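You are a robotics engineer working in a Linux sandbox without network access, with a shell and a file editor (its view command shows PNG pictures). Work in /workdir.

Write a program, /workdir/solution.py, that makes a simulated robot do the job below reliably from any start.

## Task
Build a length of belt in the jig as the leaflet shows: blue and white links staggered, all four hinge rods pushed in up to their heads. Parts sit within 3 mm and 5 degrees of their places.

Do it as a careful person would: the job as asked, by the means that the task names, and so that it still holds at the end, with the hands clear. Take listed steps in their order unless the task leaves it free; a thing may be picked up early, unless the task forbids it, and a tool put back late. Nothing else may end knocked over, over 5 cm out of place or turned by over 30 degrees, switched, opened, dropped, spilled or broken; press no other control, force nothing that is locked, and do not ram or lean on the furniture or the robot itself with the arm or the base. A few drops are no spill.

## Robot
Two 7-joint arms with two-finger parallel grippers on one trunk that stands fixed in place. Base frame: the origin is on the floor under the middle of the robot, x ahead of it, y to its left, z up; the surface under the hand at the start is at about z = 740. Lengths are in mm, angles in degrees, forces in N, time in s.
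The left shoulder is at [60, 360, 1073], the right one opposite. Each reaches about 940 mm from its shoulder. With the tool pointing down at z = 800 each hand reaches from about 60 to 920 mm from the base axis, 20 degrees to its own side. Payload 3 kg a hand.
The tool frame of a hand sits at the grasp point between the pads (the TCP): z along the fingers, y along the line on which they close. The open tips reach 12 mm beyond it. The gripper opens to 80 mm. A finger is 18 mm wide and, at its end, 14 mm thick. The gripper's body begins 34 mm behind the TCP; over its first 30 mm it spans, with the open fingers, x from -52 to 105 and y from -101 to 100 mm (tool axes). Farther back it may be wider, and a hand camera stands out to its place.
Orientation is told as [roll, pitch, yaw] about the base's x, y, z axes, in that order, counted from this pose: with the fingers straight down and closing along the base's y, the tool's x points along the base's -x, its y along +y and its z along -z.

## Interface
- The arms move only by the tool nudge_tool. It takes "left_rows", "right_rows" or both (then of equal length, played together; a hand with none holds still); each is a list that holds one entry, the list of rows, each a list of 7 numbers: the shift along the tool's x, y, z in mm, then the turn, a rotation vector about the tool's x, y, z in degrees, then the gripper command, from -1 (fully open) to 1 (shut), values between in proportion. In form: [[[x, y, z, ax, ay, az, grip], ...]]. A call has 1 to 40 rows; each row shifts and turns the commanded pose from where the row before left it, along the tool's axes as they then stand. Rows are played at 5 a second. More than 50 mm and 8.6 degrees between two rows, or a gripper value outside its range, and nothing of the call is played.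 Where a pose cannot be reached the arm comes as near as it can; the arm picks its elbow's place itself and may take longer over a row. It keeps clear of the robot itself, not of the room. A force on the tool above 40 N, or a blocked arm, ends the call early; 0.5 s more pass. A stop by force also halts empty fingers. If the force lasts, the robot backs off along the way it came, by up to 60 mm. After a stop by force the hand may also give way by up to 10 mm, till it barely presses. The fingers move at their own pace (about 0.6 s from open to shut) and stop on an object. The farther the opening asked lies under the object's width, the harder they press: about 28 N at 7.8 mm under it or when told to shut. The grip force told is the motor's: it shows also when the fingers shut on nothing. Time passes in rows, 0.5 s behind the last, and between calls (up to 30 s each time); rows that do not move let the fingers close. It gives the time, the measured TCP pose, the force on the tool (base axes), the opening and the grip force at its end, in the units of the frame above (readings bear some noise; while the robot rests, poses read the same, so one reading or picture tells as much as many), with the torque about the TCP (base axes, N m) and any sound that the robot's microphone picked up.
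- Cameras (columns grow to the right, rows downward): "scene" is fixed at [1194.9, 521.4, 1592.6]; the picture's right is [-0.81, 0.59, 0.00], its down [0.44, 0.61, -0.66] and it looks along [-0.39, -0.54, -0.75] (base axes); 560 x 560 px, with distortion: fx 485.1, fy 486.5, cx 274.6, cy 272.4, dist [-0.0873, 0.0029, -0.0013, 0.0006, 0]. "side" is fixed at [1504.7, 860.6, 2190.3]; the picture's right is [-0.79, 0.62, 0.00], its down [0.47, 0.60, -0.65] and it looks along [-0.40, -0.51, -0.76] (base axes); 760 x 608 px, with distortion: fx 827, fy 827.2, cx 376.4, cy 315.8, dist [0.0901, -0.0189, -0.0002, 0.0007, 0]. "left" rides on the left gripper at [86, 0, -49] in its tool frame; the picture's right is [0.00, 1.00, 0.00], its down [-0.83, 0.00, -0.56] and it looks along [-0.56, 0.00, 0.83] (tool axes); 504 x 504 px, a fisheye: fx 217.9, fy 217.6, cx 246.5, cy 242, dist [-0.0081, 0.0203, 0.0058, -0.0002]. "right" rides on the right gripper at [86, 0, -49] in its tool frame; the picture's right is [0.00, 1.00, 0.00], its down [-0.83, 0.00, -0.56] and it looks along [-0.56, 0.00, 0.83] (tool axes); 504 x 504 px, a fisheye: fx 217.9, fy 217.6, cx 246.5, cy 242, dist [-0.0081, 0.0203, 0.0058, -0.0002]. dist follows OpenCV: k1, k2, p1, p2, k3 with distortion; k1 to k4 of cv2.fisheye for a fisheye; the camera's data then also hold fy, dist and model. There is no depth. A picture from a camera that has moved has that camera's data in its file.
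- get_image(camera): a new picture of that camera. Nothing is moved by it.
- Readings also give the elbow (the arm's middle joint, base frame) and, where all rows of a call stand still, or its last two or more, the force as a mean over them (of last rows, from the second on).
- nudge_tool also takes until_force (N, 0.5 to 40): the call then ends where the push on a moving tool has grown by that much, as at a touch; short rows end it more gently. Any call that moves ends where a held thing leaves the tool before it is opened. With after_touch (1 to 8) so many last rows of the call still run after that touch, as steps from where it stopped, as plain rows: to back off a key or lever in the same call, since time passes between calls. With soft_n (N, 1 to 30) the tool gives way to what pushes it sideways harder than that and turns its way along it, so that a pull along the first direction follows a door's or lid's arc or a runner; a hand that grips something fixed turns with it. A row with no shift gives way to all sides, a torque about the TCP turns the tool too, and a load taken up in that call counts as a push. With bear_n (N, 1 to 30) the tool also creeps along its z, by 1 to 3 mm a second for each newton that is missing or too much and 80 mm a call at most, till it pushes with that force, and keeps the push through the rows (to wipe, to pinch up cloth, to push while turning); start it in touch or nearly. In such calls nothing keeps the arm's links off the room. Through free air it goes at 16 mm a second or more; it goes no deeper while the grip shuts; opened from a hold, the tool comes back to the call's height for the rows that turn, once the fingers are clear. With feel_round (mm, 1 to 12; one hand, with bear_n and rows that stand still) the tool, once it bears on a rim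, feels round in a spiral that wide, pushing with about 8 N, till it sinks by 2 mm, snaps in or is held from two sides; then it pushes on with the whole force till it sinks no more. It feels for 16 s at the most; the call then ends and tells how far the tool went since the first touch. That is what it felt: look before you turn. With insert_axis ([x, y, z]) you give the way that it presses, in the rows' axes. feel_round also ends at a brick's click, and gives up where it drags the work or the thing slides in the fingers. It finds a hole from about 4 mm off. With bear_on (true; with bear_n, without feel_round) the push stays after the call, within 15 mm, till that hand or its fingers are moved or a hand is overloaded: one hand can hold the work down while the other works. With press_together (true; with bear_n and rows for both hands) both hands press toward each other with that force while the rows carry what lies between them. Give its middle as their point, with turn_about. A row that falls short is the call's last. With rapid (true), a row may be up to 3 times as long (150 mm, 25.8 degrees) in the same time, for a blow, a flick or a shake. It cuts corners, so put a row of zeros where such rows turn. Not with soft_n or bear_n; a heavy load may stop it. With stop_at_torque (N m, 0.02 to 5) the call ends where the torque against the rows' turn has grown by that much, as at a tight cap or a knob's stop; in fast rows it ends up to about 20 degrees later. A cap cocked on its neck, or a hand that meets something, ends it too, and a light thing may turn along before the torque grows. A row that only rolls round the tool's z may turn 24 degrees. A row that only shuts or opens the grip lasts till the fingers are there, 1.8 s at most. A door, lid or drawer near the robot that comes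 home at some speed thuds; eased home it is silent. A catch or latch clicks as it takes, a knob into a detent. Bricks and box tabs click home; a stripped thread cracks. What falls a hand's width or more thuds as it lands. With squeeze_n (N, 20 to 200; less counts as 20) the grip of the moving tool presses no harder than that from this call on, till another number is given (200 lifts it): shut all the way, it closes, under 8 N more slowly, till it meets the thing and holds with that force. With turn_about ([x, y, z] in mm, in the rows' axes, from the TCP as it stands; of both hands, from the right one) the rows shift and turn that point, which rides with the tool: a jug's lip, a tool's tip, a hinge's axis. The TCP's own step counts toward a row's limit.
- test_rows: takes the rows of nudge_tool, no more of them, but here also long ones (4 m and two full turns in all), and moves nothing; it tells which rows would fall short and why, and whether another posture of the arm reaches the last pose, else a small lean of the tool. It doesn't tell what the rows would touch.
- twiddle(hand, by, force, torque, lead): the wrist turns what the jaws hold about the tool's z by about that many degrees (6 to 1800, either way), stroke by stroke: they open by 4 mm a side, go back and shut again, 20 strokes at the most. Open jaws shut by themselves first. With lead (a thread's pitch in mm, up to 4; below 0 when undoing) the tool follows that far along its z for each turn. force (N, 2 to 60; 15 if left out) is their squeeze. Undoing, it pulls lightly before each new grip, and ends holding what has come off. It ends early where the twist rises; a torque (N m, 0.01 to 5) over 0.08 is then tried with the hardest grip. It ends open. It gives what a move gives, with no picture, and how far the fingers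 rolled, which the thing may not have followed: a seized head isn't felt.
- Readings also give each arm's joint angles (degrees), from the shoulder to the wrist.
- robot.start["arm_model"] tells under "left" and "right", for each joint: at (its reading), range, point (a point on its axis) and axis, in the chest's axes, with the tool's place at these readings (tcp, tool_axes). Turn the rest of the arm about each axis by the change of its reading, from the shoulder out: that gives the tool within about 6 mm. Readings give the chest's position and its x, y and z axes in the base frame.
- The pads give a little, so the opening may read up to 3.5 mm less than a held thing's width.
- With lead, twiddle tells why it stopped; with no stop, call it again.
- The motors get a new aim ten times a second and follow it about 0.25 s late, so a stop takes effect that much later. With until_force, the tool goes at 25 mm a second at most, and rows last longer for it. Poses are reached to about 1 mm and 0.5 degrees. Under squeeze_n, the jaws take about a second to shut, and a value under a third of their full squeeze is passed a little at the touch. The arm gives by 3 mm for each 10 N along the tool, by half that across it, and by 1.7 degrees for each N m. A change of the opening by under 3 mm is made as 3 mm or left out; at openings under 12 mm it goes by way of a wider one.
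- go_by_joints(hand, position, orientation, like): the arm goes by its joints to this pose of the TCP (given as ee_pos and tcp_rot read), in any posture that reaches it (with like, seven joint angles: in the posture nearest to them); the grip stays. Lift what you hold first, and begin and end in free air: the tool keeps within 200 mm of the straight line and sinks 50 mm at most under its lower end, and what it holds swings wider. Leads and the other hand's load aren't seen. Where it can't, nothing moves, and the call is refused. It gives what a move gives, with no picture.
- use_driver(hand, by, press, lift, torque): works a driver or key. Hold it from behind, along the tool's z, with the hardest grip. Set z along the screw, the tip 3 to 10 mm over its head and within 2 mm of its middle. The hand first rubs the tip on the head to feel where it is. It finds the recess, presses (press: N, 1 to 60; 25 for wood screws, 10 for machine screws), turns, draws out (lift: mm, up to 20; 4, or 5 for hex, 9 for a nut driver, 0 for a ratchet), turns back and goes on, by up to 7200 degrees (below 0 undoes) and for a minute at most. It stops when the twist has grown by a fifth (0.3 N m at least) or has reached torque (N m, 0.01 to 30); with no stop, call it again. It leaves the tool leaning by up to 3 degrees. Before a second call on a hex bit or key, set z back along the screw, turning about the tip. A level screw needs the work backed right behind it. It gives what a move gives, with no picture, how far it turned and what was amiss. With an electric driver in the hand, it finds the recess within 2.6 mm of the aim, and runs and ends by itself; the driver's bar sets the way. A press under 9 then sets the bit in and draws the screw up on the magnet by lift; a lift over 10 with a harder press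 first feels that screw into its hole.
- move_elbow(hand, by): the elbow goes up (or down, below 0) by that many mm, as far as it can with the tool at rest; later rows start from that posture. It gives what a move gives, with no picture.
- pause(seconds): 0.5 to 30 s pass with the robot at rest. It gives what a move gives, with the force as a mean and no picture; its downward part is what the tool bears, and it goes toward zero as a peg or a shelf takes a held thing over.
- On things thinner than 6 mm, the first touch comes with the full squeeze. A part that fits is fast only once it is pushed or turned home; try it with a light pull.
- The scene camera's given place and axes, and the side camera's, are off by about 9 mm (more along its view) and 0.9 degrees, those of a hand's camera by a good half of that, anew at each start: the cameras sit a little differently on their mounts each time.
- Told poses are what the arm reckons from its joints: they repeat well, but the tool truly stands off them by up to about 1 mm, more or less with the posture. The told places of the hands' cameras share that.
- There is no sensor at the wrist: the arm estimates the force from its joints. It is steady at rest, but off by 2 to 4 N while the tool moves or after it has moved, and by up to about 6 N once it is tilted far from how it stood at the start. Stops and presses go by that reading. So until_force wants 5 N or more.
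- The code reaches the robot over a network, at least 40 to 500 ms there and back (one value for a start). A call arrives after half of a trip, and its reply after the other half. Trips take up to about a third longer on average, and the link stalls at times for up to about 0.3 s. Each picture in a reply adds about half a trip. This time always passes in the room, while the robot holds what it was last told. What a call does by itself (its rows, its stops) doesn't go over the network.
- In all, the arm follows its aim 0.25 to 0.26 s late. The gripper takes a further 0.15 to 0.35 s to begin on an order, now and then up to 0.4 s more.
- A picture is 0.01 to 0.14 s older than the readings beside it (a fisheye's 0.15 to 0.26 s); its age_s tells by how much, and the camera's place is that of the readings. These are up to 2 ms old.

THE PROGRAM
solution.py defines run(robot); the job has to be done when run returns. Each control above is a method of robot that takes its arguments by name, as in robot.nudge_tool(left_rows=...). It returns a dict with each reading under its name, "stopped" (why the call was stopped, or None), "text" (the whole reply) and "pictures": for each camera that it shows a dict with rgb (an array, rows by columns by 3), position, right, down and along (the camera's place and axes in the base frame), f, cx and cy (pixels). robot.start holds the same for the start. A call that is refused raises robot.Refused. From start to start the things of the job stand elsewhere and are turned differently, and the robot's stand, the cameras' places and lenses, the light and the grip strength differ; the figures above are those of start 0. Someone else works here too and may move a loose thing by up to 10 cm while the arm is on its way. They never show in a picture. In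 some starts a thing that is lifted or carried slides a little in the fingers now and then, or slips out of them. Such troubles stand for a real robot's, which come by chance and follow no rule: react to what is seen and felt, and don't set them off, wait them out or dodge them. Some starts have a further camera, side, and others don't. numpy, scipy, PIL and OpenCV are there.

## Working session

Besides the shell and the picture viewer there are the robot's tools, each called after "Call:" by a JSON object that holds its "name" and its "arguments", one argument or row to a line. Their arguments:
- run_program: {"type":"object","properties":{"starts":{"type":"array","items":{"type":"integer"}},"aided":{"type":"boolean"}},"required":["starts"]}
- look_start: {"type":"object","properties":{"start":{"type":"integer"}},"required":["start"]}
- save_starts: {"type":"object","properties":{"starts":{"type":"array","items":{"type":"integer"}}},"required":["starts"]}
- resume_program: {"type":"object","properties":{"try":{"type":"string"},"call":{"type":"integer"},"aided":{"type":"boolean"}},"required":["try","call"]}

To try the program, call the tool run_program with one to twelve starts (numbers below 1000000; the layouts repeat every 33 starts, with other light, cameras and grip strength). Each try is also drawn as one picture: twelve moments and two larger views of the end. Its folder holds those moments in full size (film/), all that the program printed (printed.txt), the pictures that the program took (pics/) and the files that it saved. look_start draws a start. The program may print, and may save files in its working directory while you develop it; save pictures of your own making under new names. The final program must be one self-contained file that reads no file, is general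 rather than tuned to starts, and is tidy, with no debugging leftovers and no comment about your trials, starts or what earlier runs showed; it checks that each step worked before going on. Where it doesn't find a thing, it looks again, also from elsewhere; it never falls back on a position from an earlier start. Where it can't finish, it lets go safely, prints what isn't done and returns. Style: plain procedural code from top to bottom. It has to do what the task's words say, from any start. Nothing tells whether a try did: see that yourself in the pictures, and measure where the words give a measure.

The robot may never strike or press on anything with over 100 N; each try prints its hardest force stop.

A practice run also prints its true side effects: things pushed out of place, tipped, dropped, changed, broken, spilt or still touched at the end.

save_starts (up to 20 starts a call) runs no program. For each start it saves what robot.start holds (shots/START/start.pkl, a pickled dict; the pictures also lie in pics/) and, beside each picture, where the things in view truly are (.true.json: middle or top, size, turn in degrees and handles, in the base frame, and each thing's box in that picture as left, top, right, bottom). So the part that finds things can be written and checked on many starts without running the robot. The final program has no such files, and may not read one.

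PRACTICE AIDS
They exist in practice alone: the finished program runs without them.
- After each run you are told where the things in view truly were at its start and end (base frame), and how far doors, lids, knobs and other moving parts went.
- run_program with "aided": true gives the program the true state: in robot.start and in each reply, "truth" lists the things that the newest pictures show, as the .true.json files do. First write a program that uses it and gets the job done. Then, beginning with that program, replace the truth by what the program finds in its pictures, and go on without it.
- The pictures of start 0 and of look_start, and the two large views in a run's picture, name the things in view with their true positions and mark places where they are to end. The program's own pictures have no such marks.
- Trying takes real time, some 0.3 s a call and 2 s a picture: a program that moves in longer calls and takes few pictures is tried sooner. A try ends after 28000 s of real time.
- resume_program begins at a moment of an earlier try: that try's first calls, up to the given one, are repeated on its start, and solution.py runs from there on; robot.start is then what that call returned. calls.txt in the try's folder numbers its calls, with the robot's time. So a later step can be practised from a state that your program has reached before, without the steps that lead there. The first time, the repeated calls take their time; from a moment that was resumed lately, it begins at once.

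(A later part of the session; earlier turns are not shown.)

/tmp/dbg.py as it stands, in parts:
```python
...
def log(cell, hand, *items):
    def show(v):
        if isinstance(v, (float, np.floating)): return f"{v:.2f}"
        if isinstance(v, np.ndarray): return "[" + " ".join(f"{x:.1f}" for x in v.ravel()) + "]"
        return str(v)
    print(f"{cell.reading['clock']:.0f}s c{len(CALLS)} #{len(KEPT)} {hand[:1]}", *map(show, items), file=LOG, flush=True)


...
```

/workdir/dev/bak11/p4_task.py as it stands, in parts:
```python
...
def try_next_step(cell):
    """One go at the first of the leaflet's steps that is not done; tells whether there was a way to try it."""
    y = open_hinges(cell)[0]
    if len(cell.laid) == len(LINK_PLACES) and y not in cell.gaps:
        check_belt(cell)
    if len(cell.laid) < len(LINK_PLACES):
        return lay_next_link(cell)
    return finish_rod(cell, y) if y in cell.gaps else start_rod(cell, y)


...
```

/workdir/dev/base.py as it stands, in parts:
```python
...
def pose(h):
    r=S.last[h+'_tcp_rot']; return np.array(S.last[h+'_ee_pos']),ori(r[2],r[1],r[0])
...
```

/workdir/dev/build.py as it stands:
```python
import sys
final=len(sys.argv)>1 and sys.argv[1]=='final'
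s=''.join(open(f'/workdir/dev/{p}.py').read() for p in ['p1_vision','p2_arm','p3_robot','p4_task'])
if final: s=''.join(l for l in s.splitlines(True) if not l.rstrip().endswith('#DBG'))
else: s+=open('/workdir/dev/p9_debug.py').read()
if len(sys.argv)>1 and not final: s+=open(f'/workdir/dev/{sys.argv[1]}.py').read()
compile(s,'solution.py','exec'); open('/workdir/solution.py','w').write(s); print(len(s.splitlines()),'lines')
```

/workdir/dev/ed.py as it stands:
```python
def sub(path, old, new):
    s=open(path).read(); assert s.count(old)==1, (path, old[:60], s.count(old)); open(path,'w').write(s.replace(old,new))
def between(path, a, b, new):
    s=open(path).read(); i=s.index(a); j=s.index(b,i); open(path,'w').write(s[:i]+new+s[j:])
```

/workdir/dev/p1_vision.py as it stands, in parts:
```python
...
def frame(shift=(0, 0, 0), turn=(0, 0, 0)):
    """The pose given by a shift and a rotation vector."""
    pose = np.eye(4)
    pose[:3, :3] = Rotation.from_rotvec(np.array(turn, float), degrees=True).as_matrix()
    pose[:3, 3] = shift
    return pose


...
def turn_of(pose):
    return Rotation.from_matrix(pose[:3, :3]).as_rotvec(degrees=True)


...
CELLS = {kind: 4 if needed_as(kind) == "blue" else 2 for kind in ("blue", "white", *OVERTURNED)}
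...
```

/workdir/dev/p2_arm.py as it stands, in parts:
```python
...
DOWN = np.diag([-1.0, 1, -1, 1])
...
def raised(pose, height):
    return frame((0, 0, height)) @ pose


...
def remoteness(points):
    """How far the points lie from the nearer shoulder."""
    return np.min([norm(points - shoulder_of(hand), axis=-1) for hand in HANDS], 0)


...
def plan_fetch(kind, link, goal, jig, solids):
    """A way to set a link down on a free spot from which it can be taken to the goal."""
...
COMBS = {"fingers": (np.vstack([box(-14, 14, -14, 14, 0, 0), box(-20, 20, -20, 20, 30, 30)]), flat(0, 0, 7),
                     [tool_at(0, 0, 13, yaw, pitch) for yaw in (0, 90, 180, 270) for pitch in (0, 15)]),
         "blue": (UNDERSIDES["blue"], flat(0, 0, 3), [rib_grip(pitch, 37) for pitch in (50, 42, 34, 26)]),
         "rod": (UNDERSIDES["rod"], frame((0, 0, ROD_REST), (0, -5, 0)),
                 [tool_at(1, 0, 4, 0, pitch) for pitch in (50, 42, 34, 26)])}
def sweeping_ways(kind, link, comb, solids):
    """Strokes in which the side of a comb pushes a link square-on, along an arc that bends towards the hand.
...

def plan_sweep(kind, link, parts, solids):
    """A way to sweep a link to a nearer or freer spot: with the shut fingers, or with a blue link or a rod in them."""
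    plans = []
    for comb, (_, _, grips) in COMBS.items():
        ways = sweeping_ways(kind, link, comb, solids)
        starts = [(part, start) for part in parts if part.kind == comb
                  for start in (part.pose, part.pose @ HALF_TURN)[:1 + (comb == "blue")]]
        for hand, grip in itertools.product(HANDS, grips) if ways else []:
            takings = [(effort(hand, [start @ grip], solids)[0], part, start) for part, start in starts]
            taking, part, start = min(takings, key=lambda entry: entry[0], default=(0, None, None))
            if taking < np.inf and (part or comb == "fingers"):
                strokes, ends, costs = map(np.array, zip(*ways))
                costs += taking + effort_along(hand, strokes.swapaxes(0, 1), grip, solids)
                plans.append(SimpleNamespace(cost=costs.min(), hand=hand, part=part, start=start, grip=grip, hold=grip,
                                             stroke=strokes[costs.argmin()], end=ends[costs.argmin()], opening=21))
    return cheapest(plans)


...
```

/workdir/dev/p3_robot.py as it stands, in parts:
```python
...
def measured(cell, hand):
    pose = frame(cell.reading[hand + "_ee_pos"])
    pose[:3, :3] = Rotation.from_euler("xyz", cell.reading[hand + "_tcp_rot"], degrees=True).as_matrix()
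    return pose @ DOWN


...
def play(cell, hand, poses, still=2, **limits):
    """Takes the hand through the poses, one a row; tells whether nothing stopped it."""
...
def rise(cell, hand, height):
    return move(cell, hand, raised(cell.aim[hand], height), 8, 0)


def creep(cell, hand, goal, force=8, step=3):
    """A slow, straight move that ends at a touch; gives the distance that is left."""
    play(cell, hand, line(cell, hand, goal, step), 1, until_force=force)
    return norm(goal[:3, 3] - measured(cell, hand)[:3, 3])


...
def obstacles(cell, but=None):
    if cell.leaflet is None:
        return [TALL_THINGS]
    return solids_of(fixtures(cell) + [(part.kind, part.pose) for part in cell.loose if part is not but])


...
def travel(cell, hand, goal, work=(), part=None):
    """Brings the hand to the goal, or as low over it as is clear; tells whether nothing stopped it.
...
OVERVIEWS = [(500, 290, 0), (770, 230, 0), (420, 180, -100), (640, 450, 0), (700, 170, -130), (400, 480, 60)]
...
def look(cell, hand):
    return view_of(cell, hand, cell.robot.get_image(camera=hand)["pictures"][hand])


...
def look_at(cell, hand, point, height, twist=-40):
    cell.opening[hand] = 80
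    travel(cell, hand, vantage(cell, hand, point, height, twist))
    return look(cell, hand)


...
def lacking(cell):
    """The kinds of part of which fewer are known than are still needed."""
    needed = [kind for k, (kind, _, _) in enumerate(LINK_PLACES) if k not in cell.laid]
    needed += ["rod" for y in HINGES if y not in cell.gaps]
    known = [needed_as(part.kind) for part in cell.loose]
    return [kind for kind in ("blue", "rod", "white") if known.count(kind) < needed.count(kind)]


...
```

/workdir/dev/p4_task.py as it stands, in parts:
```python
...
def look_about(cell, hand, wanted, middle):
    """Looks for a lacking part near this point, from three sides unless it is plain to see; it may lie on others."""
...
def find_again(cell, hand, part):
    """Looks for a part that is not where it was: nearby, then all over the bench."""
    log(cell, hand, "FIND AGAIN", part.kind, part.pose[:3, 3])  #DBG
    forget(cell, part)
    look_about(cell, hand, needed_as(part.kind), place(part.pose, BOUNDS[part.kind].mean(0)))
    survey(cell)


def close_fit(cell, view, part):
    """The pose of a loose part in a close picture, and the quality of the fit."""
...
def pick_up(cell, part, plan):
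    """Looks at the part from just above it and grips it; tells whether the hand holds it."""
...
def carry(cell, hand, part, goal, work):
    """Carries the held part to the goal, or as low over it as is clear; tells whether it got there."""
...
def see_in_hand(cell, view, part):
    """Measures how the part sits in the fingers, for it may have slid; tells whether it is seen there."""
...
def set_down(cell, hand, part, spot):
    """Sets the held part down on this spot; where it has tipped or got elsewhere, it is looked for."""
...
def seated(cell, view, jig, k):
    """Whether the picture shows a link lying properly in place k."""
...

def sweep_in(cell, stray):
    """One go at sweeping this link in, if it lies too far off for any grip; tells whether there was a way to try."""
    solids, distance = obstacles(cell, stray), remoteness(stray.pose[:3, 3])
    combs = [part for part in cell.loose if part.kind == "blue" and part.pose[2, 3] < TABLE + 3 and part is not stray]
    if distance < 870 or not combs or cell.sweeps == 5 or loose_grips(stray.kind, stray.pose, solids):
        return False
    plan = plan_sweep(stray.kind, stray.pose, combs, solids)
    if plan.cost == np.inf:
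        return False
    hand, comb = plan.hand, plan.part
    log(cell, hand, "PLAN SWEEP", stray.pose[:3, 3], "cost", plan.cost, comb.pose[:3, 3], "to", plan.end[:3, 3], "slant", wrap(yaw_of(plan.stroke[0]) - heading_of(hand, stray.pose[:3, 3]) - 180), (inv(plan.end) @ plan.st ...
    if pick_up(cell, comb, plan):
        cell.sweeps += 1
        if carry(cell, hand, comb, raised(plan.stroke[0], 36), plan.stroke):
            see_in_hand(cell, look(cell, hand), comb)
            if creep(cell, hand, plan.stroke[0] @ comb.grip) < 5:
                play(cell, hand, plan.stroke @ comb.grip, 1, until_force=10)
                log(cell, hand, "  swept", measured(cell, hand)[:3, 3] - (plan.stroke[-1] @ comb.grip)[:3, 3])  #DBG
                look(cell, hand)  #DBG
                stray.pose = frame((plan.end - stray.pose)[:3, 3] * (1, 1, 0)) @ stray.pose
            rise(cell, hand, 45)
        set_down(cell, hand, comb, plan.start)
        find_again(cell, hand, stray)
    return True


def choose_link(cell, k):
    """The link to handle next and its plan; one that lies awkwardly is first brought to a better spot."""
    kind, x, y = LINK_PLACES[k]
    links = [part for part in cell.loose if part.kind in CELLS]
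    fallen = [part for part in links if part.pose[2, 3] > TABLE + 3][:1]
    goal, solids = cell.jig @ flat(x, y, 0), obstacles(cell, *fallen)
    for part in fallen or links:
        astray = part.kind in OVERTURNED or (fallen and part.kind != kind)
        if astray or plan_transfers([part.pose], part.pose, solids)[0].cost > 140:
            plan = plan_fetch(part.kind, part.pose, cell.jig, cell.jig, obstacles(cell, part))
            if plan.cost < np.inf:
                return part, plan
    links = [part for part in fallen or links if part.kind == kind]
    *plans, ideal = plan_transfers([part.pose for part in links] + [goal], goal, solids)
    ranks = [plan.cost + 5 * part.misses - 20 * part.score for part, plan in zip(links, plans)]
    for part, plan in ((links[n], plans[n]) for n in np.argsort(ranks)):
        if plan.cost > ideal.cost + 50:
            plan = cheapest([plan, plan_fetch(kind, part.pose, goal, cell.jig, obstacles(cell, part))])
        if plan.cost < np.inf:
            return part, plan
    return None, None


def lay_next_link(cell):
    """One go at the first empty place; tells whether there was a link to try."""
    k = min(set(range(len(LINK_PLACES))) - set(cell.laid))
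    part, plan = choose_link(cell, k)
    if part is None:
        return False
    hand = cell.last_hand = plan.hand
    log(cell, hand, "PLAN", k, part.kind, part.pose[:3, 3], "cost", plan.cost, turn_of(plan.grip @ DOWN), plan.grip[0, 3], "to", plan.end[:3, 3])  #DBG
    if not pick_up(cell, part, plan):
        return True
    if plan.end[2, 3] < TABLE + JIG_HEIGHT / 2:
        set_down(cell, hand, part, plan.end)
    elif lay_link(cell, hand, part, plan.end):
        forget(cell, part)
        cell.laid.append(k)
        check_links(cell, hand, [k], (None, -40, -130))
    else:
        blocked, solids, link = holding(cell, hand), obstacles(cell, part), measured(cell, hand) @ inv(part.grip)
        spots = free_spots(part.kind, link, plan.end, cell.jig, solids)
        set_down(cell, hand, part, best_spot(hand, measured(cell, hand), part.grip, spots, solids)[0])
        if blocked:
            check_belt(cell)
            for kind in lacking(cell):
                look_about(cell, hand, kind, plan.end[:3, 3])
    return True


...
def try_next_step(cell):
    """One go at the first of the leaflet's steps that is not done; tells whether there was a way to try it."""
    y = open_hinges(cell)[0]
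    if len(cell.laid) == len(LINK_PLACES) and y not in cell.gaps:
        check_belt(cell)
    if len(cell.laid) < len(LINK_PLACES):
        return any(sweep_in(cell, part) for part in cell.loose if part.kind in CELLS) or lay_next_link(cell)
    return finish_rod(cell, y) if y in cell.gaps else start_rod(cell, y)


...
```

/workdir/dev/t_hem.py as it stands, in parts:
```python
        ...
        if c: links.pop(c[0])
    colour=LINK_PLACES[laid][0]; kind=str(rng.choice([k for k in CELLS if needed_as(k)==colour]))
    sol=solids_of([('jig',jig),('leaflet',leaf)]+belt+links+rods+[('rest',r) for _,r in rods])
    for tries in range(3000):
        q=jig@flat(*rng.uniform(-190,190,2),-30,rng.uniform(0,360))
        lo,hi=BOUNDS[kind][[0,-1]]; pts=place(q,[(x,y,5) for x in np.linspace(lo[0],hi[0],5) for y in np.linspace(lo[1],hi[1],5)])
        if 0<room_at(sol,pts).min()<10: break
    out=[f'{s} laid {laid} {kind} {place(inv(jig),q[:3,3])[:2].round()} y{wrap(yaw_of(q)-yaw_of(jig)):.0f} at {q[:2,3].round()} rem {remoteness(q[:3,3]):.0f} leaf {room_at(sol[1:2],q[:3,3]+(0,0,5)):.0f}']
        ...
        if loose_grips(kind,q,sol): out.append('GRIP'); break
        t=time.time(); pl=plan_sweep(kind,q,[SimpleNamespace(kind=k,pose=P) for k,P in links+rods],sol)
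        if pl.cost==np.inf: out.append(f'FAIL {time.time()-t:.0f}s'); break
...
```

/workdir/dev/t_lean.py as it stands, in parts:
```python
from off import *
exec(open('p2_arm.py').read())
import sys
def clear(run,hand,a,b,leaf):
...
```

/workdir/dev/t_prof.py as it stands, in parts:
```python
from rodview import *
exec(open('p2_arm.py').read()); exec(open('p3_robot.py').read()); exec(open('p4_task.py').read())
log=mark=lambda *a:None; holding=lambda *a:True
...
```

```bash
cd /workdir/dev; sed 's/rng.uniform(-190,190,2)/rng.uniform(-1,1,2)*(330,170)/; s/if 0<room_at(sol,pts).min()<10: break/if 10<room_at(sol,pts).min() and remoteness(q[:3,3])<930: break/; s/if needed_as(k)==colour\]/if needed_as(k)==colour and k in OVERTURNED]/' t_hem.py > t_hem2.py
(for s in 3 4; do OMP_NUM_THREADS=1 timeout 550 python3 t_hem2.py $s 60 > /tmp/hem_$s.txt 2>&1 & done; wait); cat /tmp/hem_{3,4}.txt | wc -l;  cat /tmp/hem_{3,4}.txt | grep ";\|FAIL\|Error"
```

```text
120
26 laid 0 blue on back [157. 155.] y102 at [502. 184.] rem 581 leaf 62 fingers l p15 c0 ->[274. 230.] 10s; fingers l p15 c0 ->[238. 301.] 30s; GRIP
2 laid 7 blue on rib [147. -96.] y-61 at [756. 117.] rem 809 leaf 267 rod l p34 c0 ->[161.  42.] 4s; GRIP
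2 laid 2 white on back [231. 158.] y-105 at [502. 201.] rem 576 leaf 46 rod l p50 c79 ->[201.  85.] 7s; GRIP
23 laid 4 blue on back [-145.  -54.] y81 at [ 716. -274.] rem 741 leaf 198 fingers r p15 c0 ->[-165.   22.] 4s; GRIP
18 laid 3 blue on rib [ -13. -161.] y-167 at [821. -95.] rem 872 leaf 383 fingers r p15 c145 ->[-150. -142.] 2s; GRIP
15 laid 6 white on end [248. 157.] y49 at [ 746. -269.] rem 768 leaf 92 fingers r p0 c0 ->[180.  37.] 11s; GRIP
19 laid 3 blue on rib [-145.  131.] y76 at [872.  75.] rem 922 leaf 75 FAIL 1s
12 laid 6 white on back [ 51. 137.] y-18 at [767. -31.] rem 848 leaf 87 fingers r p15 c11 ->[188. 117.] 3s; GRIP
16 laid 2 white on end [-110.  167.] y-98 at [543. -90.] rem 645 leaf 30 FAIL 3s
16 laid 2 white on back [ 29. 137.] y172 at [573.  49.] rem 686 leaf 43 fingers l p0 c30 ->[159.  89.] 4s; GRIP
28 laid 6 white on back [179. 168.] y-103 at [ 764. -195.] rem 796 leaf 70 fingers r p15 c5 ->[246. 126.] 8s; GRIP
10 laid 3 blue on rib [159.  13.] y-131 at [ 653. -130.] rem 718 leaf 111 fingers r p0 c0 ->[194. -58.] 9s; GRIP
```

```bash
cd /workdir/dev; python3 - <<'EOF'
from ed import *
between('p4_task.py','def sweep_in(','def choose_link(','''def push_link(cell, link, plan, grip):
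    """Lowers the comb beside the link and makes the planned stroke."""
    hand = plan.hand
    look(cell, hand)  #DBG
    if creep(cell, hand, plan.stroke[0] @ grip) < 5:
        look(cell, hand)  #DBG
        play(cell, hand, plan.stroke @ grip, 1, until_force=10)
        log(cell, hand, "  swept", measured(cell, hand)[:3, 3] - (plan.stroke[-1] @ grip)[:3, 3])  #DBG
        look(cell, hand)  #DBG
        link.pose = frame((plan.end - link.pose)[:3, 3] * (1, 1, 0)) @ link.pose
    rise(cell, hand, 45)


def sweep(cell, link, plan):
    """One go at sweeping a link that no grip reaches to a better spot; then it is looked for."""
    hand, comb = plan.hand, plan.part
    log(cell, hand, "PLAN SWEEP", link.kind, link.pose[:3, 3], "cost", plan.cost, *([comb.kind, comb.pose[:3, 3]] if comb else []), "to", plan.end[:3, 3], turn_of(plan.grip @ DOWN))  #DBG
    if comb is None:
        cell.opening[hand] = 0
        if travel(cell, hand, raised(plan.stroke[0], 45) @ plan.grip, list(plan.stroke @ plan.grip)):
            push_link(cell, link, plan, plan.grip)
    elif pick_up(cell, comb, plan):
        if carry(cell, hand, comb, raised(plan.stroke[0], 36), plan.stroke):
            see_in_hand(cell, look(cell, hand), comb)
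            push_link(cell, link, plan, comb.grip)
        set_down(cell, hand, comb, plan.start)
    cell.sweeps += 1
    find_again(cell, hand, link)


''')
sub('p4_task.py','''            plan = plan_fetch(part.kind, part.pose, cell.jig, cell.jig, obstacles(cell, part))
''','''            plan = plan_fetch(part.kind, part.pose, cell.jig, cell.jig, obstacles(cell, part))
            if plan.cost == np.inf and not fallen and cell.sweeps < 8:
                plan = plan_sweep(part, cell.loose, obstacles(cell, part))
''')
sub('p4_task.py','''    hand = cell.last_hand = plan.hand
    log(cell, hand, "PLAN", k,''','''    hand = cell.last_hand = plan.hand
    if hasattr(plan, "stroke"):
        sweep(cell, part, plan)
        return True
    log(cell, hand, "PLAN", k,''')
sub('p4_task.py','''        return any(sweep_in(cell, part) for part in cell.loose if part.kind in CELLS) or lay_next_link(cell)
''','''        return lay_next_link(cell)
''')
sub('p2_arm.py','def plan_sweep(kind, link, parts, solids):','def plan_sweep(link, parts, solids):')
sub('p2_arm.py','ways = sweeping_ways(kind, link, comb, solids)\n','ways = sweeping_ways(link.kind, link.pose, comb, solids)\n')
sub('p2_arm.py','for part in parts if part.kind == comb\n','for part in parts if part.kind == comb and part is not link\n')
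EOF
sed -i 's/plan_sweep(kind,q,/plan_sweep(SimpleNamespace(kind=kind,pose=q),/' t_hem.py t_hem2.py t_sweep4.py
(OMP_NUM_THREADS=1 timeout 550 python3 t_sweep4.py 7 0 30 > /tmp/a.txt 2>&1 &  OMP_NUM_THREADS=1 timeout 550 python3 t_sweep4.py 22 27 9 16 > /tmp/b.txt 2>&1; wait); cat /tmp/a.txt /tmp/b.txt; cat h_over.py h_move.py
```

```text
7 white [964.  35.] 960 rod l p50 c88 ->856 3s; GRIP
7 white [916.  85.] 900 rod l p26 c-16 ->814 4s; GRIP
7 white [968. -33.] 965 rod l p42 c243 ->860 2s; GRIP
7 white [936.  23.] 939 rod l p50 c9 ->820 4s; GRIP
0 white [964. -59.] 953 rod l p42 c262 ->865 2s; GRIP
0 white [921.  -6.] 931 rod l p50 c146 ->854 3s; GRIP
0 white [ 962. -128.] 931 blue r p50 c247 ->863 2s; GRIP
0 white [935. -69.] 923 rod l p26 c204 ->835 3s; GRIP
30 blue [999. 176.] 957 FAIL 1s
30 blue [1012.  208.] 964 FAIL 1s
30 blue [999. 275.] 943 blue l p50 c267 ->902 1s; GRIP
30 blue [979. 148.] 943 FAIL 1s
30 blue [982. 213.] 934 blue l p50 c358 ->889 1s; GRIP
22 white [1019.  279.] 962 FAIL 1s
22 white [1001.  345.] 941 blue l p50 c250 ->891 1s; GRIP
22 white [990. 216.] 941 FAIL 1s
22 white [989. 281.] 932 blue l p50 c245 ->860 2s; GRIP
9 blue [937.  38.] 934 rod l p26 c146 ->880 3s; GRIP
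9 blue [889.  87.] 873 GRIP
9 blue [942. -30.] 942 blue r p50 c232 ->843 3s; GRIP
9 blue [910.  26.] 913 rod l p26 c34 ->821 4s; GRIP
16 white [969.  -7.] 975 rod l p26 c464 ->956 3s; rod l p50 c185 ->904 2s; blue l p26 c204 ->874 3s; GRIP
16 white [924.  45.] 920 rod l p26 c147 ->889 3s; blue r p34 c175 ->842 1s; GRIP
16 white [971. -75.] 954 FAIL 2s
16 white [941. -18.] 945 rod l p26 c239 ->883 3s; GRIP


# test hook: lets white links fall on the jig's edge
RNG = np.random.default_rng(0)
DROPS = {}
real_lay, real_bearings = lay_link, get_bearings


def get_bearings(cell):
    global RNG
    RNG = np.random.default_rng(int(abs(cell.reading["left_ee_pos"][0] * 1000 + cell.reading["pictures"]["left"]["rgb"].sum() % 997)))
    return real_bearings(cell)


def lay_link(cell, hand, part, end):
    k = len(cell.laid)
    if part.kind == "white" and DROPS.get(k, 0) < 2:
        DROPS[k] = DROPS.get(k, 0) + 1
        for t in range(300):
            goal = end @ flat(0, 0, 0, RNG.uniform(-90, 90))
            out, along = RNG.uniform(0, 10), RNG.uniform(-80, 80)
            goal[:3, 3] = place(cell.jig, [(-87 - out, along, 36), (86 + out, along, 36), (along, -95 - out, 36)][RNG.integers(3)])
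            if effort(hand, [goal @ part.grip], obstacles(cell, part))[0] < 40:
                break
        if carry(cell, hand, part, goal, [goal]):
            log(cell, hand, "TESTDROP", part.kind, place(inv(cell.jig), goal[:3, 3]))
            set_fingers(cell, hand, 30)
            rise(cell, hand, 25)
            set_fingers(cell, hand, 0)
    return real_lay(cell, hand, part, end)


def start_rod(cell, y):
    cell.gaps[y] = 0
    return True


# test hook: puts laid links elsewhere behind the program's back
DONE = set()
real_step = try_next_step


def displace(cell, k, spot):
    kind, x, y = LINK_PLACES[k]
    cell.laid.remove(k)
    part = SimpleNamespace(kind=kind, pose=cell.jig @ flat(x, y, 0), score=1, misses=0)
    plan = plan_transfers([part.pose], spot, obstacles(cell))[0]
    if plan.cost < np.inf and pick_up(cell, part, plan):
        set_down(cell, plan.hand, part, plan.end)
    log(cell, "", "TESTMOVE", k, plan.cost)
    cell.laid.append(k)


def try_next_step(cell):
    if len(cell.laid) == 3 and 0 not in DONE:
        DONE.add(0)
        displace(cell, 0, cell.jig @ flat(20, 25, 0, 30))
    if len(cell.laid) == 8 and cell.gaps.get(-38, 9) < 1 and 1 not in DONE:
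        DONE.add(1)
        displace(cell, 6, cell.jig @ flat(-150, 20, -JIG_HEIGHT, 25))
    return real_step(cell)
```

```bash
cd /workdir/dev; cp h_again.py h_again2.py; cat >> h_again2.py <<'EOF'


real_stock, real_bearings = take_stock, get_bearings
OVERVIEWS[:] = OVERVIEWS[:4]


def take_stock(cell, views):
    if not cell.loose:
        cell.laid = [k for k in range(8) if any(seated(cell, view, cell.jig, k) for view in views[-2:])]
    real_stock(cell, views)


def get_bearings(cell):
    real_bearings(cell)
    for kind in lacking(cell):
        look_about(cell, "left", kind, cell.jig[:3, 3])
    return True
EOF
python3 build.py h_again2; sed -n 225,300p ../runs/043_start568/calls.txt | grep get_image
```

```text
1921 lines
229 384.6 s get_image
237 396.3 s get_image
241 402.0 s get_image
245 407.9 s get_image
250 416.8 s get_image
254 422.6 s get_image
258 429.5 s get_image
263 439.0 s get_image
267 473.5 s get_image
280 503.6 s get_image
284 510.6 s get_image
288 517.6 s get_image
293 527.5 s get_image
```

Call:
{"name": "resume_program", "arguments": {
  "try": "043_start568",
  "call": 156
}}

```text
start 568: the program ran to its end; ended at 1136 s after 489 calls; force stops 0; side effects: none; picture: runs/045_start568/film.png
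truly, at the start (base frame, mm): long belt link middle [865.0, -240.0, 754.0], turned -107.0 degrees; short belt link middle [741.0, -291.0, 754.0], turned -109.0 degrees; long belt link middle [646.0, -221.0, 754.0], turned -101.0 degrees; short belt link middle [872.0, -5.0, 754.0], turned -101.0 degrees; long belt link middle [461.0, -341.0, 754.0], turned -120.0 degrees; short belt link middle [701.0, -459.0, 754.0], turned -59.0 degrees; long belt link middle [640.0, 144.0, 754.0], turned 101.0 degrees; short belt link middle [380.0, 259.0, 754.0], turned -41.0 degrees; hinge rod middle [731.0, 342.0, 759.0], turned 117.0 degrees; hinge rod middle [701.0, 327.0, 759.0], turned 117.0 degrees; hinge rod middle [670.0, 312.0, 759.0], turned 117.0 degrees; hinge rod middle [640.0, 296.0, 759.0], turned 117.0 degrees; rod rest middle [688.0, 314.0, 750.0], turned 117.0 degrees; belt leaflet middle [393.0, -30.0, 873.0], turned 107.0 degrees
truly, at the end (base frame, mm): long belt link middle [603.0, -4.0, 784.0], turned -90.0 degrees; short belt link middle [679.0, -79.0, 784.0], turned -90.0 degrees; long belt link middle [717.0, -55.0, 784.0], turned -90.0 degrees; short belt link middle [641.0, 21.0, 784.0], turned 90.0 degrees; long belt link middle [641.0, -54.0, 784.0], turned -90.0 degrees; short belt link middle [717.0, 20.0, 784.0], turned -90.0 degrees; long belt link middle [679.0, -5.0, 784.0], turned 90.0 degrees; short belt link middle [603.0, -80.0, 784.0], turned -90.0 degrees; hinge rod middle [731.0, 342.0, 759.0], turned 117.0 degrees; hinge rod middle [701.0, 327.0, 759.0], turned 117.0 degrees; hinge rod middle [670.0, 312.0, 759.0], turned 117.0 degrees; hinge rod middle [640.0, 296.0, 759.0], turned 117.0 degrees
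real time 1257 cpu 174
```

```bash
cd /workdir/runs/045_start568; grep -v "stride\|settled\|travel\|sighting\|  jig" log.txt | cut -c1-260 | sed -n 1,90p
```

```text
359s c53 #10  calibrated [-0.0 3.1 3.8 0.4 0.0 0.1 1.2 -0.8 1.8 -0.1 -0.0 -0.3 660.1 -29.5 90.0] rms 0.45
359s c53 #10  calibrated [-0.0 3.1 3.8 0.4 0.0 0.1 1.2 -0.8 1.8 -0.1 -0.0 -0.3 660.1 -29.5 90.0] rms 0.48
359s c53 #10  leaflet [482.1 -1.7 740.0] 106.54
359s c53 #10 r SEAT 0 [-0.2 -0.1 1.0] [-4.6 -1.4 0.1] 0.33
359s c53 #10 l SEAT 0 [0.5 1.6 0.2] [2.3 -0.9 0.4] 0.39
359s c53 #10 r SEAT 1 [-0.5 0.5 -0.9] [5.8 -0.3 0.9] 0.28
359s c53 #10 l SEAT 1 [0.9 1.9 0.4] [0.9 1.6 -0.8] 0.22
359s c53 #10 r SEAT 2 [-1.0 0.3 0.9] [1.3 -0.8 2.0] 0.16
359s c53 #10 l SEAT 2 [0.1 -0.0 -0.5] [-1.0 -0.2 -0.5] 0.22
359s c53 #10 r SEAT 3 [0.2 0.9 -0.2] [0.8 -0.6 1.3] 0.23
359s c53 #10 l SEAT 3 [1.3 1.0 2.4] [-0.6 1.2 0.2] 0.21
359s c53 #10 r SEAT 4 [-1.3 0.4 0.6] [-0.3 -1.0 -1.6] 0.08
359s c53 #10 l SEAT 4 [0.5 -0.6 0.5] [-0.5 -0.4 0.2] 0.09
359s c53 #10 r SEAT 5 [0.3 1.1 0.9] [0.7 -1.9 -0.3] 0.12
359s c53 #10 l SEAT 5 [1.5 0.7 2.1] [-1.1 2.5 -0.6] 0.09
359s c53 #10 r SEAT 6 [-1.7 0.1 0.2] [0.2 -0.7 0.1] 0.14
359s c53 #10 l SEAT 6 [-1.7 -0.9 1.8] [-1.5 2.7 1.8] 0.20
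359s c53 #10 r SEAT 7 [0.1 -1.2 0.7] [-2.7 -0.2 -1.9] 0.08
359s c53 #10 l SEAT 7 [0.7 -0.8 1.0] [0.2 0.3 0.4] 0.07
359s c53 #10  found blue [461.4 -342.1 740.0] 59.97 0.70
359s c53 #10  found blue [640.0 144.4 740.0] 100.49 0.69
359s c53 #10  found blue [864.3 -240.0 740.0] 72.66 0.60
359s c53 #10  found rod [606.5 362.6 758.9] 116.83 0.73
359s c53 #10  found rod [636.9 378.0 759.0] 116.72 0.71
359s c53 #10  found rod [667.4 393.1 759.0] 116.66 0.69
359s c53 #10  found rod [697.8 408.2 759.1] 116.55 0.63
359s c53 #10  found white [380.0 259.6 740.0] 138.78 0.69
359s c53 #10  found white [741.6 -291.6 740.0] 70.32 0.66
418s c80 #15 l   about blue[712. -54. 770.]0.79
418s c80 #15 l FALLEN blue 0.79 [712.1 -54.1 770.0] 94.71 0.00
429s c84 #16 l   about white[689.  21. 770.]0.85
429s c84 #16 l FALLEN white 0.85 [688.6 21.3 770.0] 89.10 0.00
429s c84 #16 r PLAN 0 blue [712.1 -54.1 770.0] cost 15.63 [0.0 0.0 0.0] 0.00 to [717.1 -54.5 770.0]
463s c93 #17 r close blue [712.1 -54.4 770.0] 94.60 moved 0.29 0.88 aslant [0.1 -0.0 -0.1] [-0.1 0.0 -0.0] 0.88
471s c97 #17 r down 0.14 [0.0 0.1 -0.1]
473s c98 #17 r gripped 5.30 32.10 [0.8, 0.2, 2.6]
477s c102 #18 r in hand blue [-0.1 0.0 0.4] [0.1 -0.1 0.1] 0.79 0.79
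484s c108 #19 r in hand blue [0.0 -0.0 -0.1] [-0.0 0.0 -0.0] 0.82 0.82
494s c115 #19 r lowered [0.1 -0.3 0.3] [0.3, -0.2, 2.1]
498s c118 #20 r SEAT 0 [0.1 0.7 -0.1] [0.0 0.4 -0.8] 0.88
498s c118 #20 l PLAN 1 white [688.6 21.3 770.0] cost 15.51 [0.0 0.0 0.0] 0.00 to [717.0 20.5 770.0]
515s c127 #21 l close white [688.7 21.2 770.0] 89.22 moved 0.12 0.88 aslant [0.3 -0.0 0.3] [-0.1 -0.3 0.0] 0.88
520s c129 #21 l down 0.37 [0.3 0.1 0.2]
522s c130 #21 l gripped 5.10 32.00 [0.2, -1.5, 2.3]
526s c134 #22 l in hand white [-0.3 0.0 0.5] [-0.2 -0.3 0.1] 0.81 0.81
536s c143 #23 l in hand white [0.1 -0.0 -0.1] [0.0 -0.1 -0.2] 0.86 0.86
542s c146 #23 l lowered [0.2 -0.2 0.6] [1.8, -2.0, 3.1]
546s c149 #24 l SEAT 1 [-0.0 -0.2 0.4] [-0.6 -0.9 0.5] 0.85
546s c149 #24 r PLAN 2 white [741.6 -291.6 740.0] cost 15.23 [0.0 0.0 0.0] 0.00 to [679.1 -79.5 770.0]
561s c158 #25 r close white [741.4 -291.1 740.0] 70.52 moved 0.52 0.92 aslant [-0.1 0.0 0.1] [0.1 0.1 0.0] 0.92
565s c160 #25 r down 0.38 [0.0 -0.4 -0.0]
567s c161 #25 r gripped 5.10 32.20 [0.6, 0.6, 2.0]
574s c166 #26 r in hand white [-0.2 -0.1 0.8] [-0.1 0.1 -0.1] 0.92 0.92
584s c175 #27 r in hand white [-0.0 0.0 -0.0] [0.0 0.0 0.1] 0.89 0.89
593s c181 #27 r lowered [0.1 0.2 0.1] [-0.3, 0.8, 2.0]
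597s c184 #28 r SEAT 2 [0.5 -0.2 0.2] [-0.8 0.3 -0.5] 0.91
597s c184 #28 l PLAN 3 blue [640.0 144.4 740.0] cost 14.05 [0.0 0.0 0.0] 0.00 to [679.1 -4.5 770.0]
611s c193 #29 l close blue [640.2 144.1 740.0] 100.48 moved 0.39 0.85 aslant [0.0 0.0 0.0] [0.2 0.0 -0.0] 0.84
616s c195 #29 l down 0.27 [0.0 -0.2 0.2]
618s c196 #29 l gripped 5.30 31.80 [-0.4, -0.9, 1.5]
624s c202 #30 l in hand blue [-0.5 -0.0 0.0] [-0.3 0.2 -0.1] 0.75 0.75
626s c204 #30 l STOP stopped in row 4 (left hand): the force on the tool changed by as much [679.9 -5.7 834.0] [679.1 -4.9 816.5] [-0.4, -0.7, -0.6]
636s c211 #31 l in hand blue [0.3 -0.3 0.1] [-0.7 -0.7 0.2] 0.80 0.80
639s c213 #31 l set down blue [604.5 138.2 740.3] [167.8 55.5 -29.7]
648s c219 #32 l SEAT 0 [-0.1 0.5 -0.1] [0.3 -0.2 -0.1] 0.90
648s c219 #32 l SEAT 1 [-0.4 -0.1 0.4] [-0.4 -0.5 0.3] 0.89
648s c219 #32 l SEAT 2 [0.5 0.1 -0.5] [0.1 0.1 -0.3] 0.74
653s c223 #33 l   about white on rib[651. -34. 770.]0.91
653s c223 #33 l FALLEN white on rib 0.91 [650.5 -34.3 770.0] -54.58 0.00
653s c223 #33 r PLAN 3 white on rib [650.5 -34.3 770.0] cost 35.78 [0.0 0.0 0.0] 0.00 to [716.2 -169.5 740.0]
693s c232 #34 r close white on rib [650.3 -34.0 770.0] -54.51 moved 0.34 0.82 aslant [-0.2 -0.1 0.5] [-0.2 -0.3 -0.1] 0.83
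698s c234 #34 r down 0.41 [-0.1 -0.3 0.2]
700s c235 #34 r gripped 48.80 32.60 [0.4, -0.2, 2.6]
711s c243 #34 r LOST white on rib [716.8 -169.9 739.1] [-140.4 -56.6 -30.9]
715s c245 #34 r FIND AGAIN white on rib [716.8 -169.9 739.1]
722s c250 #35 r   about white on back[ 717. -162.  740.]0.91
722s c250 #35 r FALLEN white on back 0.91 [716.9 -161.5 740.0] -89.64 0.00
722s c250 #35 r PLAN 3 white on back [716.9 -161.5 740.0] cost 96.15 [0.0 0.0 0.0] -6.00 to [632.2 -197.6 740.0]
758s c255 #36 r close white on back [716.7 -162.1 740.0] -89.71 moved 0.58 0.75 aslant [-0.8 0.1 0.8] [0.1 1.0 0.1] 0.80
763s c257 #36 r down 0.72 [-0.4 0.1 0.6]
765s c258 #36 r gripped 48.50 32.30 [1.1, 0.7, 1.9]
778s c267 #36 r LOST white on back [632.4 -197.9 739.1] [-168.3 27.8 -30.9]
782s c269 #36 r FIND AGAIN white on back [632.4 -197.9 739.1]
788s c274 #37 r   about white[ 647. -212.  740.]0.93
788s c274 #37 r FALLEN white 0.93 [647.1 -212.3 740.0] 43.46 0.00
788s c274 #37 l PLAN 3 blue [604.0 138.4 740.0] cost 13.50 [0.0 0.0 0.0] 0.00 to [679.1 -4.5 770.0]
822s c282 #38 l close blue [576.6 114.2 740.0] -97.25 moved 36.57 0.19 aslant [0.1 0.4 -0.1] [0.5 -0.3 0.5] 0.19
822s c282 #38 l FIND AGAIN blue [604.0 138.4 740.0]
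827s c286 #39 l   about blue[545. 129. 740.]0.85
827s c286 #39 l FALLEN blue 0.85 [545.3 128.8 740.0] 89.94 0.00
```

```bash
cd /workdir/dev; cat > h_sweep.py <<'EOF'


# test hook: sweeps with each comb in turn
ALL_COMBS = dict(COMBS)


def build_belt(cell):
    for comb in ("rod", "blue", "fingers", "fingers"):
        links = [part for part in cell.loose if part.kind in CELLS]
        links.sort(key=lambda part: norm(part.pose[:3, 3] - cell.jig[:3, 3]) if comb == "fingers" else -remoteness(part.pose[:3, 3]))
        outline, stance, grips = ALL_COMBS[comb]
        for link in links:
            COMBS.clear()
            COMBS[comb] = (outline, stance, grips if comb == "fingers" else grips[:1])
            plan = plan_sweep(link, cell.loose, obstacles(cell, link))
            if plan.cost < np.inf:
                sweep(cell, link, plan)
                break
    for part in [part for part in cell.loose if part.kind == "rod"]:
        close_fit(cell, look_at(cell, "left" if part.pose[1, 3] > 0 else "right", part.pose[:3, 3], 120), part)
EOF
python3 build.py h_sweep
```

```text
1908 lines
```

Call:
{"name": "run_program", "arguments": {
  "starts": [535,544,555]
}}

```text
start 535: the program ran to its end; ended at 374 s after 173 calls; force stops 0; side effects: none; picture: runs/046_start535/film.png
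truly, at the start (base frame, mm): long belt link middle [865.0, -240.0, 754.0], turned -107.0 degrees; short belt link middle [741.0, -291.0, 754.0], turned -109.0 degrees; long belt link middle [646.0, -221.0, 754.0], turned -101.0 degrees; short belt link middle [872.0, -5.0, 754.0], turned -101.0 degrees; long belt link middle [461.0, -341.0, 754.0], turned -120.0 degrees; short belt link middle [701.0, -459.0, 754.0], turned -59.0 degrees; long belt link middle [640.0, 144.0, 754.0], turned 101.0 degrees; short belt link middle [380.0, 259.0, 754.0], turned -41.0 degrees; hinge rod middle [731.0, 342.0, 759.0], turned 117.0 degrees; hinge rod middle [701.0, 327.0, 759.0], turned 117.0 degrees; hinge rod middle [670.0, 312.0, 759.0], turned 117.0 degrees; hinge rod middle [640.0, 296.0, 759.0], turned 117.0 degrees; rod rest middle [688.0, 314.0, 750.0], turned 117.0 degrees; belt leaflet middle [393.0, -30.0, 873.0], turned 107.0 degrees
truly, at the end (base frame, mm): long belt link middle [774.0, -181.0, 754.0], turned -98.0 degrees; short belt link middle [741.0, -291.0, 754.0], turned -109.0 degrees; long belt link middle [647.0, -221.0, 754.0], turned -102.0 degrees; short belt link middle [785.0, 138.0, 754.0], turned -43.0 degrees; long belt link middle [461.0, -341.0, 754.0], turned -120.0 degrees; short belt link middle [701.0, -459.0, 754.0], turned -59.0 degrees; long belt link middle [640.0, 144.0, 754.0], turned 101.0 degrees; short belt link middle [380.0, 259.0, 754.0], turned -41.0 degrees; hinge rod middle [731.0, 342.0, 759.0], turned 117.0 degrees; hinge rod middle [701.0, 327.0, 759.0], turned 117.0 degrees; hinge rod middle [670.0, 312.0, 759.0], turned 117.0 degrees; hinge rod middle [640.0, 296.0, 759.0], turned 117.0 degrees
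Not done: the blue link of row 1 is not in its place.
Not done: the white link of row 1 is not in its place.
Not done: the white link of row 2 is not in its place.
Not done: the blue link of row 2 is not in its place.
Not done: the blue link of row 3 is not in its place.
Not done: the white link of row 3 is not in its place.
Not done: the white link of row 4 is not in its place.
Not done: the blue link of row 4 is not in its place.
Not done: the rod behind row 1 is not pushed home.
Not done: the rod behind row 2 is not pushed home.
Not done: the rod behind row 3 is not pushed home.
Not done: the rod behind row 4 is not pushed home.
real time 459 cpu 101

start 544: the program ran to its end; ended at 456 s after 184 calls; force stops 0; side effects: none; picture: runs/046_start544/film.png
truly, at the start (base frame, mm): long belt link middle [802.0, -168.0, 754.0], turned 92.0 degrees; short belt link middle [875.0, -376.0, 754.0], turned 64.0 degrees; long belt link middle [504.0, -307.0, 754.0], turned -77.0 degrees; short belt link middle [800.0, -288.0, 754.0], turned -95.0 degrees; long belt link middle [654.0, -151.0, 754.0], turned 2.0 degrees; short belt link middle [876.0, -43.0, 754.0], turned -94.0 degrees; long belt link middle [549.0, 432.0, 754.0], turned -97.0 degrees; short belt link middle [767.0, 181.0, 754.0], turned 105.0 degrees; hinge rod middle [873.0, 374.0, 759.0], turned 93.0 degrees; hinge rod middle [839.0, 372.0, 759.0], turned 93.0 degrees; hinge rod middle [805.0, 370.0, 759.0], turned 93.0 degrees; hinge rod middle [771.0, 368.0, 759.0], turned 93.0 degrees; belt leaflet middle [425.0, 10.0, 873.0], turned 83.0 degrees
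truly, at the end (base frame, mm): long belt link middle [802.0, -168.0, 754.0], turned 92.0 degrees; short belt link middle [857.0, -312.0, 754.0], turned 109.0 degrees; long belt link middle [504.0, -307.0, 754.0], turned -77.0 degrees; short belt link middle [800.0, -288.0, 754.0], turned -95.0 degrees; long belt link middle [654.0, -151.0, 754.0], turned 2.0 degrees; short belt link middle [876.0, -43.0, 754.0], turned -94.0 degrees; long belt link middle [549.0, 432.0, 754.0], turned -97.0 degrees; short belt link middle [698.0, 179.0, 754.0], turned 33.0 degrees; hinge rod middle [873.0, 374.0, 759.0], turned 93.0 degrees; hinge rod middle [839.0, 372.0, 759.0], turned 93.0 degrees; hinge rod middle [805.0, 370.0, 759.0], turned 93.0 degrees; hinge rod middle [772.0, 371.0, 759.0], turned 93.0 degrees
Not done: the blue link of row 1 is not in its place.
Not done: the white link of row 1 is not in its place.
Not done: the white link of row 2 is not in its place.
Not done: the blue link of row 2 is not in its place.
Not done: the blue link of row 3 is not in its place.
Not done: the white link of row 3 is not in its place.
Not done: the white link of row 4 is not in its place.
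Not done: the blue link of row 4 is not in its place.
Not done: the rod behind row 1 is not pushed home.
Not done: the rod behind row 2 is not pushed home.
Not done: the rod behind row 3 is not pushed home.
Not done: the rod behind row 4 is not pushed home.
real time 693 cpu 286

start 555: the program ran to its end; ended at 384 s after 177 calls; force stops 0; side effects: none; picture: runs/046_start555/film.png
truly, at the start (base frame, mm): long belt link middle [544.0, 135.0, 754.0], turned 23.0 degrees; short belt link middle [463.0, 326.0, 754.0], turned 100.0 degrees; long belt link middle [722.0, 486.0, 754.0], turned -35.0 degrees; short belt link middle [555.0, 250.0, 754.0], turned -148.0 degrees; long belt link middle [835.0, 334.0, 754.0], turned 9.0 degrees; short belt link middle [847.0, 473.0, 754.0], turned 9.0 degrees; long belt link middle [638.0, -56.0, 754.0], turned 47.0 degrees; short belt link middle [888.0, 59.0, 754.0], turned 24.0 degrees; hinge rod middle [528.0, -238.0, 759.0], turned -77.0 degrees; hinge rod middle [561.0, -231.0, 759.0], turned -77.0 degrees; hinge rod middle [594.0, -223.0, 759.0], turned -77.0 degrees; hinge rod middle [628.0, -216.0, 759.0], turned -77.0 degrees; rod rest middle [576.0, -221.0, 750.0], turned -77.0 degrees
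truly, at the end (base frame, mm): long belt link middle [466.0, 120.0, 754.0], turned 22.0 degrees; short belt link middle [463.0, 326.0, 754.0], turned 100.0 degrees; long belt link middle [722.0, 486.0, 754.0], turned -35.0 degrees; short belt link middle [583.0, 378.0, 754.0], turned 178.0 degrees; long belt link middle [835.0, 334.0, 754.0], turned 9.0 degrees; short belt link middle [802.0, 421.0, 754.0], turned -18.0 degrees; long belt link middle [583.0, -76.0, 754.0], turned 74.0 degrees; short belt link middle [888.0, 59.0, 754.0], turned 24.0 degrees; hinge rod middle [528.0, -239.0, 759.0], turned -77.0 degrees; hinge rod middle [561.0, -231.0, 759.0], turned -77.0 degrees; hinge rod middle [594.0, -223.0, 759.0], turned -77.0 degrees; hinge rod middle [627.0, -215.0, 759.0], turned -77.0 degrees
Not done: the blue link of row 1 is not in its place.
Not done: the white link of row 1 is not in its place.
Not done: the white link of row 2 is not in its place.
Not done: the blue link of row 2 is not in its place.
Not done: the blue link of row 3 is not in its place.
Not done: the white link of row 3 is not in its place.
Not done: the white link of row 4 is not in its place.
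Not done: the blue link of row 4 is not in its place.
Not done: the rod behind row 1 is not pushed home.
Not done: the rod behind row 2 is not pushed home.
Not done: the rod behind row 3 is not pushed home.
Not done: the rod behind row 4 is not pushed home.
real time 487 cpu 124
```

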